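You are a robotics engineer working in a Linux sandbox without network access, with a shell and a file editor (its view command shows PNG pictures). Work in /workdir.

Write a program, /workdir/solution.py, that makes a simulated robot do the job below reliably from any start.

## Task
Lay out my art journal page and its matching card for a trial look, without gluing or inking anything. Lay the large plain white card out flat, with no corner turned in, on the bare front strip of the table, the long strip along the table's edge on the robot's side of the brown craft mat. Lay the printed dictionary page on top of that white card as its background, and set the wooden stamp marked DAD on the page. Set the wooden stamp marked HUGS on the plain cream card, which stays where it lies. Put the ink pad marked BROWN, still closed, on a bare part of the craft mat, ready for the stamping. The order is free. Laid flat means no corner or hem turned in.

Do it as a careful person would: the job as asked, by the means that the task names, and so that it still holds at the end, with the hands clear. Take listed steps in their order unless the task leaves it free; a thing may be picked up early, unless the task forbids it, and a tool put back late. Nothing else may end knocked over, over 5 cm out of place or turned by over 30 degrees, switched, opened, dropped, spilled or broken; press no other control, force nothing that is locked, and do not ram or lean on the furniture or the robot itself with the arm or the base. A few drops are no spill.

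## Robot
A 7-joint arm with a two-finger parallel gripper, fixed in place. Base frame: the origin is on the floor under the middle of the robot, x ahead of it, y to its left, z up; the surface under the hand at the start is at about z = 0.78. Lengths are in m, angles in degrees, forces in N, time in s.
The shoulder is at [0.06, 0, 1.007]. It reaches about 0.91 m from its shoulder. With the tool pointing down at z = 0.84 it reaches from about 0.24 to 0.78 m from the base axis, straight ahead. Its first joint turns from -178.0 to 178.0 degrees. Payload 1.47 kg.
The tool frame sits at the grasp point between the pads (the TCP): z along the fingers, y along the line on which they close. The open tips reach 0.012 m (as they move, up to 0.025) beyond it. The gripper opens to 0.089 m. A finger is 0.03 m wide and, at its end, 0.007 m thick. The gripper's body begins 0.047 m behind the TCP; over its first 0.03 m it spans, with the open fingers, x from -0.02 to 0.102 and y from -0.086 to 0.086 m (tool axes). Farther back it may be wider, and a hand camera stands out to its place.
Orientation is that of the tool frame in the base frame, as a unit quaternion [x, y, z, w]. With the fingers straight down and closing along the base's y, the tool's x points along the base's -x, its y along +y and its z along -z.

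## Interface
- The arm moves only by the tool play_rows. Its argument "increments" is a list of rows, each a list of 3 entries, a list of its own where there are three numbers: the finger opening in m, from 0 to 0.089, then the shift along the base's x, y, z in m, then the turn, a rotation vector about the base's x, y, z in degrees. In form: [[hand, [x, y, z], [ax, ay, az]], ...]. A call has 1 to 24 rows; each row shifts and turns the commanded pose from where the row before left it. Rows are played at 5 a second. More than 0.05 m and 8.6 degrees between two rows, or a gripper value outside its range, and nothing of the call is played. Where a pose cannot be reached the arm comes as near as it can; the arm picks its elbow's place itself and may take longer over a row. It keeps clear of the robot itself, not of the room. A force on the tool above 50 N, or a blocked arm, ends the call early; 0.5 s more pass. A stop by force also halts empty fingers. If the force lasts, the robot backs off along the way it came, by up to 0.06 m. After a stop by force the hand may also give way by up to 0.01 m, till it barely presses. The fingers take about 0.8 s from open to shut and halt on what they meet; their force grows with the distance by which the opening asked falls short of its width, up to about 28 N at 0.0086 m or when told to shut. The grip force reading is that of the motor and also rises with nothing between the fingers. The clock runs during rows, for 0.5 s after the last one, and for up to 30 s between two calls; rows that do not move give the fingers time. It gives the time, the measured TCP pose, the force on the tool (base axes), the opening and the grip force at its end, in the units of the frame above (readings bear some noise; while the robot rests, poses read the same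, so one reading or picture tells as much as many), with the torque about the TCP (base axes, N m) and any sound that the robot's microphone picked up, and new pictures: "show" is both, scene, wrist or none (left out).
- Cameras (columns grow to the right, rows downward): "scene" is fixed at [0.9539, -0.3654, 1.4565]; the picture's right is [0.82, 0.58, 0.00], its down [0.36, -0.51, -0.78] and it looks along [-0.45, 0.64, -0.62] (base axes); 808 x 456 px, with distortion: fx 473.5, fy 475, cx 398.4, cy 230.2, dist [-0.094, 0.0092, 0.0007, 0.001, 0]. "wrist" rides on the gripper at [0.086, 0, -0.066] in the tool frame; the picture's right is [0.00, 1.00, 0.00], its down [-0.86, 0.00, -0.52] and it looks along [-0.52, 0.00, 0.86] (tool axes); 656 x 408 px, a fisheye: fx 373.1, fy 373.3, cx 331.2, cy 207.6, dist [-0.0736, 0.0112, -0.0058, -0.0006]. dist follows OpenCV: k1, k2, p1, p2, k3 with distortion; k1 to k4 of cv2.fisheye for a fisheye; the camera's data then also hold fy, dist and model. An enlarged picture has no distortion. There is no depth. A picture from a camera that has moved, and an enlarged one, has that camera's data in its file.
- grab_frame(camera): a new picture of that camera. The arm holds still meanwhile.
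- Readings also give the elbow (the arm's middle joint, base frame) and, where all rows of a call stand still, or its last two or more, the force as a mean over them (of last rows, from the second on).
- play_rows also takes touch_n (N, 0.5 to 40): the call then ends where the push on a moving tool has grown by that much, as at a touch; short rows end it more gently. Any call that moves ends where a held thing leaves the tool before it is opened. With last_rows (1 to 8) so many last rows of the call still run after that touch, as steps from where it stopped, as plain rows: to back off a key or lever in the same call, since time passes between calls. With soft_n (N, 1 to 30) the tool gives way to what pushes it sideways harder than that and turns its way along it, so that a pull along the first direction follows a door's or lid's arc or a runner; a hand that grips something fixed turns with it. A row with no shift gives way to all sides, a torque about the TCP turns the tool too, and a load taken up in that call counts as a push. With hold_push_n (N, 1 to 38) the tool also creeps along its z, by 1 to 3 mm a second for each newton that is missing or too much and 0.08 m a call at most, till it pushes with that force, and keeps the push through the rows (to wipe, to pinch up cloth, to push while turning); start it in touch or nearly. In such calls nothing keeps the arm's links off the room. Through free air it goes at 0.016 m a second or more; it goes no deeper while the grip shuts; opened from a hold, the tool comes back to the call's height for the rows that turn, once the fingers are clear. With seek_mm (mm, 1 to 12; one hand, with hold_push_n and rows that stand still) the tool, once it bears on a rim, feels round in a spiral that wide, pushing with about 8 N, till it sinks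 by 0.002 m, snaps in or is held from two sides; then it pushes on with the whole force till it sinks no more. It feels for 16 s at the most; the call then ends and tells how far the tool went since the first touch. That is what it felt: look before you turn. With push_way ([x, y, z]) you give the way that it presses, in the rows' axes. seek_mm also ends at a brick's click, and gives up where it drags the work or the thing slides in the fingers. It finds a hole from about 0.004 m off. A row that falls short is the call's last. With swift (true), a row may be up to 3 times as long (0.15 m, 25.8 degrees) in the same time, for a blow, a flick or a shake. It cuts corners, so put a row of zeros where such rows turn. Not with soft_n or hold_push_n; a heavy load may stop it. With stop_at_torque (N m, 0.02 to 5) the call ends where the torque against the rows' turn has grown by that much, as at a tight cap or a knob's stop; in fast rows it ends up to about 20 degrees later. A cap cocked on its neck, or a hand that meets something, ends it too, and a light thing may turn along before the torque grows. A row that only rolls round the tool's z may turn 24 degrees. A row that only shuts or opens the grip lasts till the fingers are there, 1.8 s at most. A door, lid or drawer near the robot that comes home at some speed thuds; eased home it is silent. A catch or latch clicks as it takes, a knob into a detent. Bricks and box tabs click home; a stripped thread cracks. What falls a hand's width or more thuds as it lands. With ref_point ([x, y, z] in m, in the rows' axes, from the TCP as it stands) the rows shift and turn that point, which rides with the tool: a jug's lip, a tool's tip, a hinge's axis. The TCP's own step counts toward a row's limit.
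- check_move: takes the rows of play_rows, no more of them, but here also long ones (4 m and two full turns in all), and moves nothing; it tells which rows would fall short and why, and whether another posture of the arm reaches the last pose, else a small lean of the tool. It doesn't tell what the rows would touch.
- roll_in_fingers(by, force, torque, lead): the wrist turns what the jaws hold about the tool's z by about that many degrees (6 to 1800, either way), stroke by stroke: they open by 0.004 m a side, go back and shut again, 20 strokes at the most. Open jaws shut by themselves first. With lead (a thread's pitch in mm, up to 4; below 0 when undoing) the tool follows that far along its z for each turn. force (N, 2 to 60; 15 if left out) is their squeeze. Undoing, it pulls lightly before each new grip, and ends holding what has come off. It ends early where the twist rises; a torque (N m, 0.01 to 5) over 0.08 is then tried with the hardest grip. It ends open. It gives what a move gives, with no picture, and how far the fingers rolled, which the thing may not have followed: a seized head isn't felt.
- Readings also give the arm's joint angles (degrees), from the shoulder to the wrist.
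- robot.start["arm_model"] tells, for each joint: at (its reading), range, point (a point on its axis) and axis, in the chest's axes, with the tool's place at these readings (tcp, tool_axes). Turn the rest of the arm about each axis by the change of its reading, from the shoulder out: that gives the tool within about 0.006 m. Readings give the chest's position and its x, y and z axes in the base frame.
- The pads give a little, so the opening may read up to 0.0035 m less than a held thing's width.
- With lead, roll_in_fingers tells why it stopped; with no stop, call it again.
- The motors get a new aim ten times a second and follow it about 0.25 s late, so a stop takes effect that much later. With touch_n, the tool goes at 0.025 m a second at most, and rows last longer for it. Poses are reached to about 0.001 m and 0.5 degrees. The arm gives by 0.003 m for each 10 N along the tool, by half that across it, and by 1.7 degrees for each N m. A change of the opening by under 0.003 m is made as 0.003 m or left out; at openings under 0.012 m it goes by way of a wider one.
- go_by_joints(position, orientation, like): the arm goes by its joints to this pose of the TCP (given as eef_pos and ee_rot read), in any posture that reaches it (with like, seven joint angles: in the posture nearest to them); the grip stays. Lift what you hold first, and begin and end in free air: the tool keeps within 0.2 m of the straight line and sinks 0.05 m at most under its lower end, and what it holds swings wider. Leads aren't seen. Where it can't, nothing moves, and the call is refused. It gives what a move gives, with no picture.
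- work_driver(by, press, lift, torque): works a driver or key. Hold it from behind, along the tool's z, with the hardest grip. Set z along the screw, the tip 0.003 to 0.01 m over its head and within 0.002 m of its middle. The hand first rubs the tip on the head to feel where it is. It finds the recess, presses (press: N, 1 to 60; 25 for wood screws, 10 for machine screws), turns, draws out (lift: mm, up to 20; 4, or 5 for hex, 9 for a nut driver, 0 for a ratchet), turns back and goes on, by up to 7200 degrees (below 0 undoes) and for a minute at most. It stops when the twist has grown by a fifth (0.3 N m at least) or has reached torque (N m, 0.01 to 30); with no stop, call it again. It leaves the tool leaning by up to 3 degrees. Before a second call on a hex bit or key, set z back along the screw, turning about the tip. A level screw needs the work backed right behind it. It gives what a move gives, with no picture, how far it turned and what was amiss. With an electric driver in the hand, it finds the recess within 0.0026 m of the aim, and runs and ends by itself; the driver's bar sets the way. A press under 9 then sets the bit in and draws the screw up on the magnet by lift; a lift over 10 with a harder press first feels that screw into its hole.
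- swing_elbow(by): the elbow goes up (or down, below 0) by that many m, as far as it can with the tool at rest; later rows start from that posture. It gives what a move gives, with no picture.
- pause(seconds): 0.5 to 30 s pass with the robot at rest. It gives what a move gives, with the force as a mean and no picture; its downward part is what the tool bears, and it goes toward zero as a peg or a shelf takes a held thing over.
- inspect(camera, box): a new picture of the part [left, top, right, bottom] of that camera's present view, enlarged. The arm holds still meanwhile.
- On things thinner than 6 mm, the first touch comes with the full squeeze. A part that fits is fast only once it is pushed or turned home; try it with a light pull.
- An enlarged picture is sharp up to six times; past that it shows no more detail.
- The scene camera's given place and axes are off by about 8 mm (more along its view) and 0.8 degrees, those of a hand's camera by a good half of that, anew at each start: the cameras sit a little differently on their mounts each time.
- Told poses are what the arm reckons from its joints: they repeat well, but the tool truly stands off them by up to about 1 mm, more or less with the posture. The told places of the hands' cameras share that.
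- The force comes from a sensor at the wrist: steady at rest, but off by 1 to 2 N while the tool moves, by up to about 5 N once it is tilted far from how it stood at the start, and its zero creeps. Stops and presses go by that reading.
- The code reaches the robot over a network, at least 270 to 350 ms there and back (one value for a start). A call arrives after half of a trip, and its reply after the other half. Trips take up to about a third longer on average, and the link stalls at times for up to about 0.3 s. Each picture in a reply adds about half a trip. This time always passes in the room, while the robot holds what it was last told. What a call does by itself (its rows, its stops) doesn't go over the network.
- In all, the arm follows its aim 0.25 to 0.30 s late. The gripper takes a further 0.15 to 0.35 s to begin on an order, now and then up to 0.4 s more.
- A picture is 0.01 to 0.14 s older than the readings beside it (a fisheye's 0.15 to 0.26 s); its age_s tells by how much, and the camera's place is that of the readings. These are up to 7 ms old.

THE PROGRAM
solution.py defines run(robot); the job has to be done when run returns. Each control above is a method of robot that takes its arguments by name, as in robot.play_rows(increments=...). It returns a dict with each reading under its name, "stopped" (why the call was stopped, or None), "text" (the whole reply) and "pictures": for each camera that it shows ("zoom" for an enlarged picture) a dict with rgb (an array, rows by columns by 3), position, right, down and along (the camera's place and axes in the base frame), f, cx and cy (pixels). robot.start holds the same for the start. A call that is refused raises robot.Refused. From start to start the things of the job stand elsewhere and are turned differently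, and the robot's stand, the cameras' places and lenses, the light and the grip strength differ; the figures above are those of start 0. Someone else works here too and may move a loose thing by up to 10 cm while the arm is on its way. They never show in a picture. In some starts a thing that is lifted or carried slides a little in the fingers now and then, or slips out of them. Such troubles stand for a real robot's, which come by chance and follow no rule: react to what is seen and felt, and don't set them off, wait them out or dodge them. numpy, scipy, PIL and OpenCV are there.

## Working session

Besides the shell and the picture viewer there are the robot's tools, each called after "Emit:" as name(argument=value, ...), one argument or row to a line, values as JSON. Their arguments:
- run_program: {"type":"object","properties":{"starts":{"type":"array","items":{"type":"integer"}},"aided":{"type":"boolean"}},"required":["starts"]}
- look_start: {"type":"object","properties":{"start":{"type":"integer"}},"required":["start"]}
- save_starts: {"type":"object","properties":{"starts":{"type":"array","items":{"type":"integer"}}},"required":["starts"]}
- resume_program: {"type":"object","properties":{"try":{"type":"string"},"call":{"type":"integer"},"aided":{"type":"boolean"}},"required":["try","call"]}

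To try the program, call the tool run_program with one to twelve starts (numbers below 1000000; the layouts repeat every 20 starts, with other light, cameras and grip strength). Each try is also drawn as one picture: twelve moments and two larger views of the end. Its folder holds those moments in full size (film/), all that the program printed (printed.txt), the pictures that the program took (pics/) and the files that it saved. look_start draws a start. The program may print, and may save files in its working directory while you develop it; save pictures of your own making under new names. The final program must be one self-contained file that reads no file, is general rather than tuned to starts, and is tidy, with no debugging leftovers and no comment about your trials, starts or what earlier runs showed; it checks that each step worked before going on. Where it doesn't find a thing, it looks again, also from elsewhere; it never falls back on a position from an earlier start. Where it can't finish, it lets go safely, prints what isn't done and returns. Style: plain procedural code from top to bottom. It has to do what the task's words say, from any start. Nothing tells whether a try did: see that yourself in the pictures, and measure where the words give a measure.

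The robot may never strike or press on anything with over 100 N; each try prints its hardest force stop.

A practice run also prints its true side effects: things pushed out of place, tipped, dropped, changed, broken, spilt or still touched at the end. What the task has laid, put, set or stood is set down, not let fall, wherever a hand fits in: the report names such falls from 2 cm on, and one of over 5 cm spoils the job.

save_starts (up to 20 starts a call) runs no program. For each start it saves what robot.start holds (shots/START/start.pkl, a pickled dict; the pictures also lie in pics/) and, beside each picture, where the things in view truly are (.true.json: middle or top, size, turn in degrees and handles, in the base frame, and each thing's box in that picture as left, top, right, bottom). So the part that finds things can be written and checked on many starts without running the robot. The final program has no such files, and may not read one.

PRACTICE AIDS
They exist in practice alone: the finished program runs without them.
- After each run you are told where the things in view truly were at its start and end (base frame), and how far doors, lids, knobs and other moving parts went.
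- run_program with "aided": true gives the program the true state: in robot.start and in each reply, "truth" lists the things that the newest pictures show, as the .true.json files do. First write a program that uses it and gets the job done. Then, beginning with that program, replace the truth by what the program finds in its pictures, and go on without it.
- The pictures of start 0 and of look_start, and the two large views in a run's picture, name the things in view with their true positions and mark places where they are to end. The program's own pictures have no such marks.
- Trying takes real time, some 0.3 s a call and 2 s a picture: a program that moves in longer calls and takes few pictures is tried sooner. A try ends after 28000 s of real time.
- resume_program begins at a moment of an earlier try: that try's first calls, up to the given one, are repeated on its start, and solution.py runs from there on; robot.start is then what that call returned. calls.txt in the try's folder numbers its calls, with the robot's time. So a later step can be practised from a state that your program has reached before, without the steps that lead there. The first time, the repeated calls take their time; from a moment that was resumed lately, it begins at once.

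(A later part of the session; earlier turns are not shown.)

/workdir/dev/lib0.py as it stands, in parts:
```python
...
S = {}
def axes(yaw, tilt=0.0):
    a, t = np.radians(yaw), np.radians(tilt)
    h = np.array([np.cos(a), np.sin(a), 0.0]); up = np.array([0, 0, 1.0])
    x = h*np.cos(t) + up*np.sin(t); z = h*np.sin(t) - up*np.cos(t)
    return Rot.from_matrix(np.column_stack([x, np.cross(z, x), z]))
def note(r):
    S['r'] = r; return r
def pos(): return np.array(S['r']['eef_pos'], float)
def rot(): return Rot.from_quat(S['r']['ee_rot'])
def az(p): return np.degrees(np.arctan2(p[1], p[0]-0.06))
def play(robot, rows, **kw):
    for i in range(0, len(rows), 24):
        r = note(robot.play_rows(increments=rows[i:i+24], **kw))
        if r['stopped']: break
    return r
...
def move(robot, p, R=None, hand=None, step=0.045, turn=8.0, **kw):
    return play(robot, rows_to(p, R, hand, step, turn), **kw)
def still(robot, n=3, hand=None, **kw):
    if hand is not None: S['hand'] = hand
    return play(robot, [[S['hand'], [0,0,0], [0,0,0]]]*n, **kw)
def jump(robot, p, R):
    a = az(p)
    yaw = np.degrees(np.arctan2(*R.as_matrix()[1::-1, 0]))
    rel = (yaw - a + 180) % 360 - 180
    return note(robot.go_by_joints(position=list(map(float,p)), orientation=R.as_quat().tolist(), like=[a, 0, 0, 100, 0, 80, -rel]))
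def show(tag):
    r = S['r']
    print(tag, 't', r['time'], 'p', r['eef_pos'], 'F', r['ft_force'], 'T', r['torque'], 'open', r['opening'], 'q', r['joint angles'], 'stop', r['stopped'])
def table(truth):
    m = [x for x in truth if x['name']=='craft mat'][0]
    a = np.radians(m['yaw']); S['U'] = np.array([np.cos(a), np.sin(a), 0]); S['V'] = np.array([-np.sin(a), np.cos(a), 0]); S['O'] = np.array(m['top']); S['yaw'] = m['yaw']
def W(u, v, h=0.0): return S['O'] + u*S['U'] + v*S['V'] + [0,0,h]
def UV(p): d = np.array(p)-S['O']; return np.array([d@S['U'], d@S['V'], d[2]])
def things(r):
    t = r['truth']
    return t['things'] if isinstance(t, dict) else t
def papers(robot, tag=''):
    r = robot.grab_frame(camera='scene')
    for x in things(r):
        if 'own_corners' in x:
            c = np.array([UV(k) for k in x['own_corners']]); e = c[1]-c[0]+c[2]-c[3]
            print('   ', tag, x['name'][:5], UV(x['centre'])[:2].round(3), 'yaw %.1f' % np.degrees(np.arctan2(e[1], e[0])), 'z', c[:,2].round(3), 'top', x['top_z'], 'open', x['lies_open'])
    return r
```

View /workdir/runs/002_start4/film.png

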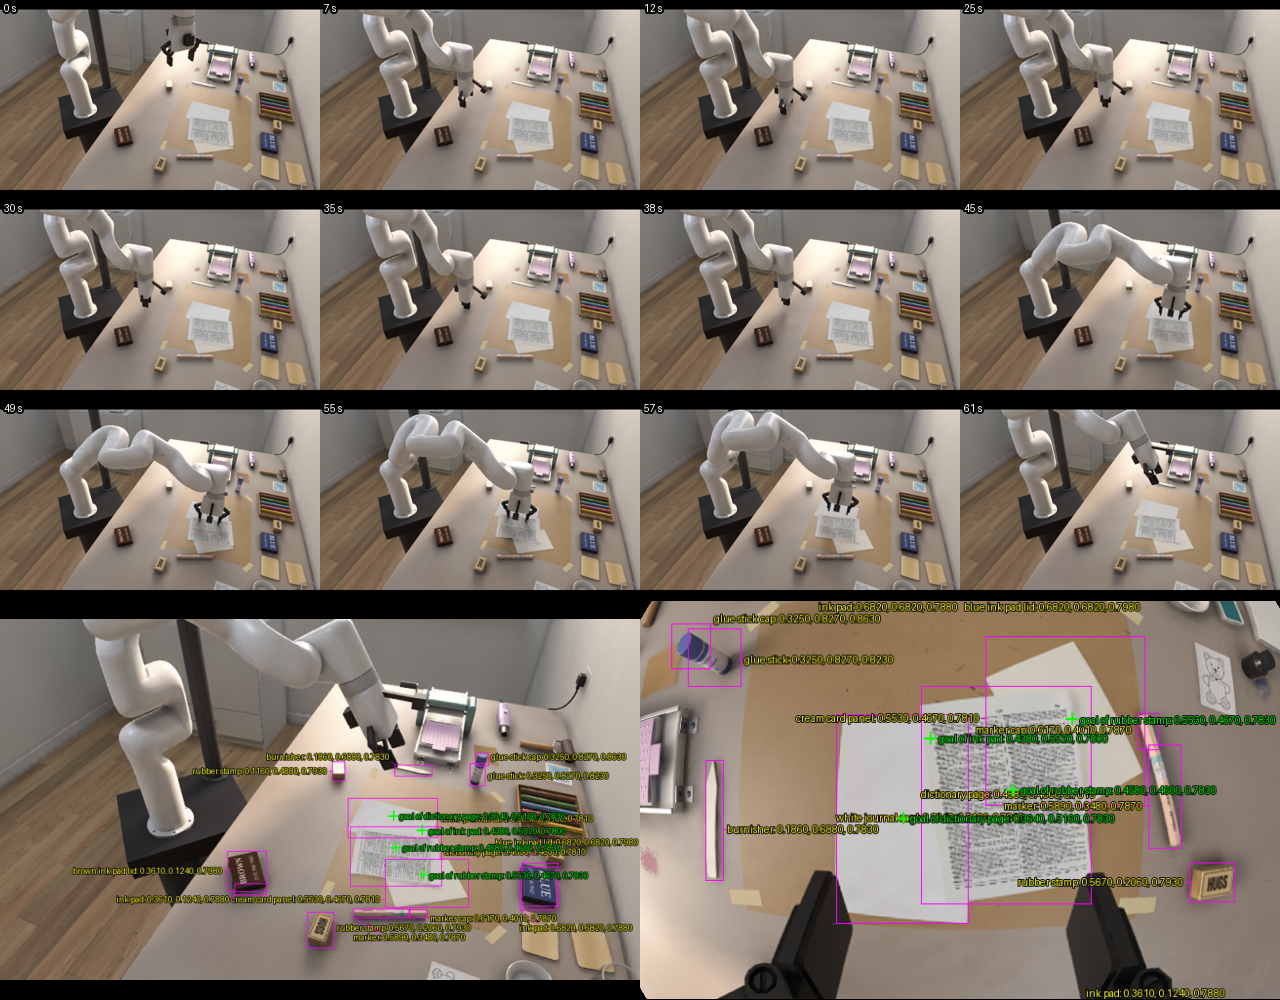

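```bash
cd /workdir; cat >> dev/lib0.py <<'EOF'
def tip(o): return float(np.interp(o, [0, 0.03, 0.06, 0.08, 0.089], [0.0243, 0.0248, 0.0208, 0.0155, 0.012]))
def sheet(r, name):
    x = [x for x in things(r) if x['name'].startswith(name)][0]
    return np.array([UV(k)[:2] for k in x['own_corners']])
def press(robot, uv, yaw, tilt, hand, force):
    """contact point (leading tip corner is the one on the camera's far side) at uv"""
    R = axes(yaw, tilt); M = R.as_matrix()
    off = M[:,2]*tip(hand) - (0.015*M[:,0] if tilt > 0 else 0)
    c = W(uv[0], uv[1], 0.001)
    move(robot, c - off + [0,0,0.04], R, hand); still(robot, 3)
    move(robot, c - off + [0,0,0.005], R)
    move(robot, c - off - [0,0,0.006], step=0.0012, touch_n=1.5); show('touch')
    still(robot, 5, hold_push_n=force, push_way=[0,0,-1]); show('push')
    S['off'] = off
def drag(robot, duv, dyaw, force, step=0.006, **kw):
    d = duv[0]*S['U'] + duv[1]*S['V']
    n = int(max(1, np.ceil(np.linalg.norm(d)/step), np.ceil(abs(dyaw)/3)))
    r = play(robot, [[S['hand'], (d/n).tolist(), [0,0,dyaw/n]]]*n, hold_push_n=force, push_way=[0,0,-1], **kw); show('drag')
EOF
cat > dev/e2.py <<'EOF'
def run(robot):
    note(robot.start); S['hand'] = 0.089
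    table(things(robot.start))
    Y = S['yaw'] + 90
    r = jump(robot, W(0.03, -0.12, 0.2), axes(Y, 30)); show('view')
    papers(robot, 'start')
    press(robot, (-0.012, -0.02), Y, 15, 0.06, 5)
    papers(robot, 'pressed')
    for i in range(2):
        drag(robot, (0.01, -0.12), 0, 5)
        papers(robot, 'drag')
    move(robot, pos() + [0,0,0.04], step=0.01)
    r = move(robot, W(0.03, -0.3, 0.2), axes(Y, 30), show='wrist'); show('view')
    r = papers(robot, 'lifted')
    pg = sheet(r, 'dict'); cd = sheet(r, 'white')
    e = pg[1]-pg[0]+pg[2]-pg[3]; e /= np.linalg.norm(e); pyaw = np.degrees(np.arctan2(e[1], e[0]))
    f = cd[1]-cd[0]+cd[2]-cd[3]; f /= np.linalg.norm(f); cyaw = np.degrees(np.arctan2(f[1], f[0]))
    c = (pg[1]+pg[2])/2 - 0.007*e
    press(robot, c, S['yaw'] + pyaw + 180, 12, 0.06, 3)
    papers(robot, 'pressed')
    goal = cd.mean(0) + f*(0.155/2 - 0.007)
    drag(robot, (goal - c + f*0.06), cyaw - pyaw, 3, ref_point=S['off'].tolist())
    papers(robot, 'drag')
    for i in range(6):
        drag(robot, -f*0.01, 0, 3, step=0.004)
        papers(robot, 'drag')
    move(robot, pos() + [0,0,0.04], step=0.01)
    papers(robot, 'lifted')
    r = move(robot, W(0.0, -0.3, 0.2), axes(Y, 30), show='wrist'); show('view')
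EOF
cat dev/lib0.py dev/e2.py > solution.py
```

```text
(no output)
```

Emit:
run_program(
  starts=[1],
  aided=true,
)

```text
start 1: the program ran to its end; ended at 64 s after 38 calls; force stops 0; side effects: none; picture: runs/003_start1/film.png
truly, at the start (base frame, m): white journal card middle [0.51, 0.594, 0.781], its own corners [[0.388, 0.577, 0.781], [0.482, 0.474, 0.781], [0.632, 0.611, 0.781], [0.537, 0.714, 0.781]], 100% lying open; table front strip top [0.325, 0.325, 0.78], turned -45.0 degrees; dictionary page middle [0.604, 0.537, 0.781], its own corners [[0.482, 0.504, 0.781], [0.606, 0.41, 0.783], [0.726, 0.571, 0.783], [0.604, 0.664, 0.781]], 100% lying open; rubber stamp middle [0.08, 0.606, 0.793], turned -28.0 degrees; rubber stamp middle [0.829, 0.181, 0.793], turned -118.0 degrees; cream card panel middle [0.658, 0.503, 0.781], its own corners [[0.581, 0.442, 0.781], [0.687, 0.409, 0.781], [0.736, 0.563, 0.781], [0.63, 0.597, 0.781]], 100% lying open; ink pad middle [0.588, 0.169, 0.788], turned 111.0 degrees; craft mat top [0.544, 0.587, 0.78], turned -45.0 degrees
truly, at the end (base frame, m): white journal card middle [0.35, 0.415, 0.78], its own corners [[0.228, 0.398, 0.78], [0.323, 0.295, 0.781], [0.472, 0.432, 0.781], [0.378, 0.535, 0.781]], 100% lying open; table front strip top [0.325, 0.325, 0.78], turned -45.0 degrees; dictionary page middle [0.354, 0.41, 0.781], its own corners [[0.228, 0.398, 0.781], [0.334, 0.284, 0.783], [0.48, 0.422, 0.783], [0.376, 0.535, 0.781]], 100% lying open; rubber stamp middle [0.08, 0.606, 0.793], turned -28.0 degrees; rubber stamp middle [0.829, 0.181, 0.793], turned -118.0 degrees; cream card panel middle [0.658, 0.503, 0.781], its own corners [[0.581, 0.442, 0.781], [0.687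, 0.409, 0.781], [0.736, 0.563, 0.781], [0.63, 0.597, 0.781]], 100% lying open; ink pad middle [0.588, 0.169, 0.788], turned 111.0 degrees; craft mat top [0.544, 0.587, 0.78], turned -45.0 degrees; brown ink pad lid middle [0.588, 0.169, 0.798], turned to -0.0 degrees (shut 0.0, open 105.0); burnisher middle [0.291, 0.723, 0.783], turned 42.0 degrees; marker middle [0.695, 0.383, 0.787], turned -28.0 degrees; marker cap middle [0.723, 0.436, 0.787], turned -28.0 degrees
truly, parts that move: brown ink pad lid turns from 0 (shut) to 105 (open) degrees: -0 at the start, -0 to -0 on the way, -0 at the end; blue ink pad lid turns from 0 (shut) to 105 (open) degrees: -0 at the start, -0 to -0 on the way, -0 at the end
27.5 z [0.001 0.001 0.001 0.001] top 0.781 open 1.0
drag t 48.2 p [0.4237, 0.3355, 0.8041] F [0.7, -0.6, 3.1] T [-0.05, 0.03, 0.01] open 0.0601 q [19.4, 20.3, 20.2, 122.0, 7.5, 39.9, -100.4] stop None
    drag white [-0.008 -0.259] yaw -2.5 z [0.    0.001 0.001 0.001] top 0.781 open 1.0
    drag dicti [ 0.033 -0.261] yaw -2.4 z [0.001 0.002 0.002 0.001] top 0.782 open 1.0
    drag cream [0.14  0.021] yaw 27.5 z [0.001 0.001 0.001 0.001] top 0.781 open 1.0
drag t 50.4 p [0.4164, 0.3432, 0.8043] F [0.6, -0.5, 3.0] T [-0.06, 0.04, 0.01] open 0.0601 q [20.2, 20.2, 20.5, 122.2, 7.4, 39.6, -99.2] stop None
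    drag white [-0.008 -0.259] yaw -2.5 z [0.    0.001 0.001 0.001] top 0.781 open 1.0
    drag dicti [ 0.023 -0.26 ] yaw -2.4 z [0.001 0.002 0.002 0.001] top 0.782 open 1.0
    drag cream [0.14  0.021] yaw 27.5 z [0.001 0.001 0.001 0.001] top 0.781 open 1.0
drag t 52.6 p [0.4097, 0.3515, 0.8042] F [0.5, -0.5, 2.9] T [-0.07, 0.03, 0.02] open 0.0601 q [21.1, 20.3, 20.9, 122.3, 7.3, 39.2, -97.9] stop None
    drag white [-0.008 -0.259] yaw -2.5 z [0.    0.001 0.001 0.001] top 0.781 open 1.0
    drag dicti [ 0.012 -0.26 ] yaw -2.4 z [0.001 0.003 0.002 0.001] top 0.783 open 1.0
    drag cream [0.14  0.021] yaw 27.5 z [0.001 0.001 0.001 0.001] top 0.781 open 1.0
drag t 54.8 p [0.4021, 0.3585, 0.8042] F [0.6, 0.0, 2.3] T [-0.05, 0.01, 0.01] open 0.0601 q [21.9, 20.2, 21.2, 122.5, 7.2, 38.9, -96.7] stop None
    drag white [-0.008 -0.259] yaw -2.3 z [0.    0.001 0.001 0.001] top 0.781 open 1.0
    drag dicti [ 0.001 -0.26 ] yaw -2.1 z [0.001 0.003 0.003 0.001] top 0.783 open 1.0
    drag cream [0.14  0.021] yaw 27.5 z [0.001 0.001 0.001 0.001] top 0.781 open 1.0
drag t 56.9 p [0.3956, 0.366, 0.8042] F [0.9, -1.0, 4.5] T [-0.07, 0.05, 0.01] open 0.0603 q [22.8, 20.3, 21.5, 122.5, 7.0, 38.5, -95.3] stop None
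    drag white [-0.015 -0.258] yaw -2.3 z [0.    0.001 0.001 0.001] top 0.781 open 1.0
    drag dicti [-0.008 -0.259] yaw -2.2 z [0.001 0.003 0.002 0.001] top 0.783 open 1.0
    drag cream [0.14  0.021] yaw 27.5 z [0.001 0.001 0.001 0.001] top 0.781 open 1.0
    lifted white [-0.016 -0.259] yaw -2.5 z [0.    0.001 0.001 0.001] top 0.781 open 1.0
    lifted dicti [-0.009 -0.26 ] yaw -2.2 z [0.001 0.003 0.003 0.001] top 0.783 open 1.0
    lifted cream [0.14  0.021] yaw 27.5 z [0.001 0.001 0.001 0.001] top 0.781 open 1.0
view t 63.5 p [0.3325, 0.3746, 0.9793] F [0.3, -0.2, -0.3] T [0.06, 0.01, 0.02] open 0.0601 q [15.2, -24.1, 40.6, 145.2, 22.1, 25.1, -5.3] stop None
```

```bash
cd /workdir; head -34 runs/003_start1/printed.txt | grep -v cream | cut -c1-150; ls runs/003_start1/pics; python3 -c "
import cv2,glob,numpy as np
f=sorted(glob.glob('runs/003_start1/pics/*wrist.png'))[1:]
cv2.imwrite('v/a.png',np.hstack([cv2.imread(x) for x in f]))"
```

```text
view t 3.8 p [0.4801, 0.4809, 0.9798] F [0.4, -0.2, -0.4] T [0.05, 0.03, 0.03] open 0.0888 q [7.0, 19.3, 45.7, 108.3, -30.5, 30.4, 25.3] stop None
    start white [-0.029 -0.019] yaw -2.5 z [0.001 0.001 0.001 0.001] top 0.781 open 1.0
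    start dicti [0.078 0.007] yaw 7.8 z [0.001 0.003 0.003 0.001] top 0.783 open 1.0
touch t 11.2 p [0.5277, 0.5882, 0.8055] F [0.1, -0.3, 0.2] T [0.03, 0.0, 0.01] open 0.0601 q [35.0, 62.6, 32.0, 58.6, -37.1, 52.3, 22.6] stop stopped 
push t 13.1 p [0.5284, 0.589, 0.8051] F [-0.1, -0.5, 5.2] T [-0.08, -0.01, -0.01] open 0.0603 q [35.1, 62.7, 31.9, 58.5, -37.2, 52.0, 22.8] stop None
    pressed white [-0.03  -0.018] yaw -2.5 z [0.001 0.001 0.001 0.001] top 0.781 open 1.0
    pressed dicti [0.078 0.008] yaw 7.6 z [0.001 0.003 0.003 0.001] top 0.783 open 1.0
drag t 18.9 p [0.4514, 0.497, 0.8054] F [0.9, 1.2, 4.8] T [-0.11, -0.02, 0.02] open 0.0603 q [22.6, 39.2, 33.3, 101.6, -39.1, 34.1, 32.7] stop None
    drag white [-0.019 -0.138] yaw -2.3 z [0.    0.001 0.001 0.001] top 0.781 open 1.0
    drag dicti [ 0.088 -0.111] yaw 7.9 z [0.001 0.003 0.003 0.001] top 0.783 open 1.0
drag t 24.6 p [0.3732, 0.4042, 0.8049] F [1.2, 0.7, 4.7] T [-0.1, -0.04, 0.02] open 0.0603 q [13.3, 20.2, 37.0, 131.0, -37.0, 21.1, 35.3] stop None
    drag white [-0.008 -0.259] yaw -2.2 z [0.    0.001 0.001 0.001] top 0.781 open 1.0
    drag dicti [ 0.098 -0.231] yaw 7.9 z [0.001 0.002 0.003 0.001] top 0.783 open 1.0
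view t 28.9 p [0.3522, 0.3535, 0.9802] F [0.5, -0.1, -0.5] T [0.02, 0.03, 0.02] open 0.0601 q [12.8, -24.8, 38.9, 145.6, 26.0, 26.3, -12.4] stop None
    lifted white [-0.008 -0.259] yaw -2.3 z [0.    0.001 0.001 0.001] top 0.781 open 1.0
    lifted dicti [ 0.099 -0.232] yaw 7.9 z [0.001 0.002 0.003 0.001] top 0.783 open 1.0
touch t 38.0 p [0.4972, 0.3175, 0.8044] F [0.1, 0.1, 0.5] T [-0.02, 0.0, 0.01] open 0.0601 q [16.1, 29.3, 18.0, 107.1, 3.2, 48.9, -113.1] stop stopped
push t 40.0 p [0.498, 0.3178, 0.8042] F [-0.4, -0.3, 3.5] T [-0.05, 0.03, 0.0] open 0.0601 q [16.1, 29.4, 18.0, 107.0, 3.1, 48.7, -113.1] stop None
    pressed white [-0.008 -0.259] yaw -2.3 z [0.    0.001 0.001 0.001] top 0.781 open 1.0
    pressed dicti [ 0.098 -0.231] yaw 8.0 z [0.001 0.002 0.002 0.001] top 0.782 open 1.0
    pressed bear  [0.366 0.105] yaw -5.8 z [0.002 0.001 0.001 0.002] top 0.782 open 1.0
drag t 43.8 p [0.4371, 0.3213, 0.8041] F [0.7, -0.1, 2.6] T [-0.06, 0.04, 0.01] open 0.0601 q [17.8, 20.5, 19.4, 121.4, 7.6, 40.7, -102.7] stop None
    drag white [-0.008 -0.259] yaw -2.3 z [0.    0.001 0.001 0.001] top 0.781 open 1.0
    drag dicti [ 0.052 -0.262] yaw -2.2 z [0.001 0.002 0.002 0.001] top 0.782 open 1.0
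    drag bear  [0.366 0.105] yaw -5.8 z [0.002 0.001 0.001 0.002] top 0.782 open 1.0
drag t 46.0 p [0.4302, 0.3283, 0.8042] F [0.8, -0.3, 3.2] T [-0.08, 0.05, 0.02] open 0.0601 q [18.6, 20.4, 19.8, 121.6, 7.6, 40.3, -101.6] stop None
    drag white [-0.008 -0.259] yaw -2.5 z [0.    0.001 0.001 0.001] top 0.781 open 1.0
000_scene.json
000_scene.png
000_wrist.json
000_wrist.png
002_scene.json
002_scene.png
009_scene.json
009_scene.png
012_scene.json
012_scene.png
015_scene.json
015_scene.png
017_wrist.json
017_wrist.png
018_scene.json
018_scene.png
026_scene.json
026_scene.png
028_scene.json
028_scene.png
030_scene.json
030_scene.png
032_scene.json
032_scene.png
034_scene.json
034_scene.png
036_scene.json
036_scene.png
038_scene.json
038_scene.png
040_scene.json
040_scene.png
042_scene.json
042_scene.png
043_wrist.json
043_wrist.png
```

View /workdir/v/a.png

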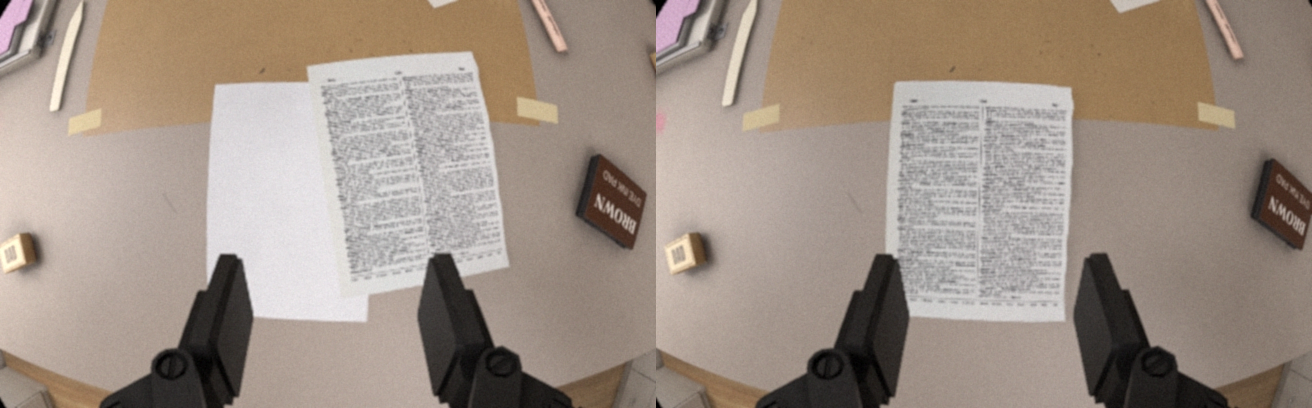

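```bash
cd /workdir
cat > dev/e3.py <<'EOF'
LOG = []
def keep(tag, r):
    LOG.append(dict(tag=tag, pic=list(r['pictures'].values())[0], truth=r.get('truth'), pos=pos(), quat=rot().as_quat(), q=S['r']['joint angles'], opening=S['r']['opening']))
    return LOG[-1]['pic']
CAM = np.array([0.086, 0, -0.066])
def fish(pic, p):
    d = np.array(p) - pic['position']; c = np.array([d@pic['right'], d@pic['down'], d@pic['along']])
    r = np.hypot(c[0], c[1]); t = np.arctan2(r, c[2]); k = pic['dist']
    t = t*(1 + k[0]*t**2 + k[1]*t**4 + k[2]*t**6 + k[3]*t**8)
    return np.array([pic['cx'] + pic['f']*t*c[0]/r, pic['cy'] + pic['fy']*t*c[1]/r])
def view(robot, tag, cam, yaw, tilt, first=False):
    R = axes(yaw, tilt); p = cam - R.apply(CAM)
    if first: jump(robot, p, R)
    else: move(robot, p, R)
    show(tag); print('   miss', np.linalg.norm(pos()-p).round(4))
    return keep(tag, robot.grab_frame(camera='wrist'))
def zoom(robot, tag, pic, p, rad):
    c = fish(pic, p); h = rad*pic['f']/np.linalg.norm(np.array(p)-pic['position'])
    box = [int(max(0, c[0]-h)), int(max(0, c[1]-h)), int(min(656, c[0]+h)), int(min(408, c[1]+h))]
    try: keep(tag, robot.inspect(camera='wrist', box=box))
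    except Exception as e: print('zoom', tag, e)
def run(robot):
    note(robot.start); S['hand'] = 0.089
    T = things(robot.start); table(T)
    Y = S['yaw'] + 90
    pic = view(robot, 'mat', W(0, -0.10, 0.45), Y, 31, True)
    zoom(robot, 'zpile', pic, W(0.05, 0, 0), 0.2)
    view(robot, 'calR', W(0.08, -0.16, 0.36), Y-75, 20)
    view(robot, 'mat2', W(0.03, -0.03, 0.30), Y, 31)
    view(robot, 'calL', W(-0.08, -0.16, 0.36), Y+75, 20)
    st = sorted([x for x in T if x['name']=='rubber stamp'], key=lambda x: UV(x['centre'])[0])
    st = [x for x in st if UV(x['centre'])[1] < 0.1]
    pad = [x for x in T if x['name']=='ink pad' and UV(x['centre'])[1] < 0.1][0]
    c = W(-0.3, -0.27, 0.45); pic = view(robot, 'left', c, az(c), 25)
    zoom(robot, 'zdad', pic, st[0]['centre'], 0.07)
    c = W(0.0, -0.25, 0.45); pic = view(robot, 'mid', c, az(c), 20)
    c = W(0.38, -0.22, 0.45); pic = view(robot, 'right', c, az(c), 28)
    zoom(robot, 'zhugs', pic, st[-1]['centre'], 0.07)
    zoom(robot, 'zpad', pic, pad['centre'], 0.09)
    pickle.dump(dict(log=LOG, truth=T), open('log.pkl', 'wb'))
EOF
cat dev/lib0.py dev/e3.py > solution.py
```

```text
(no output)
```

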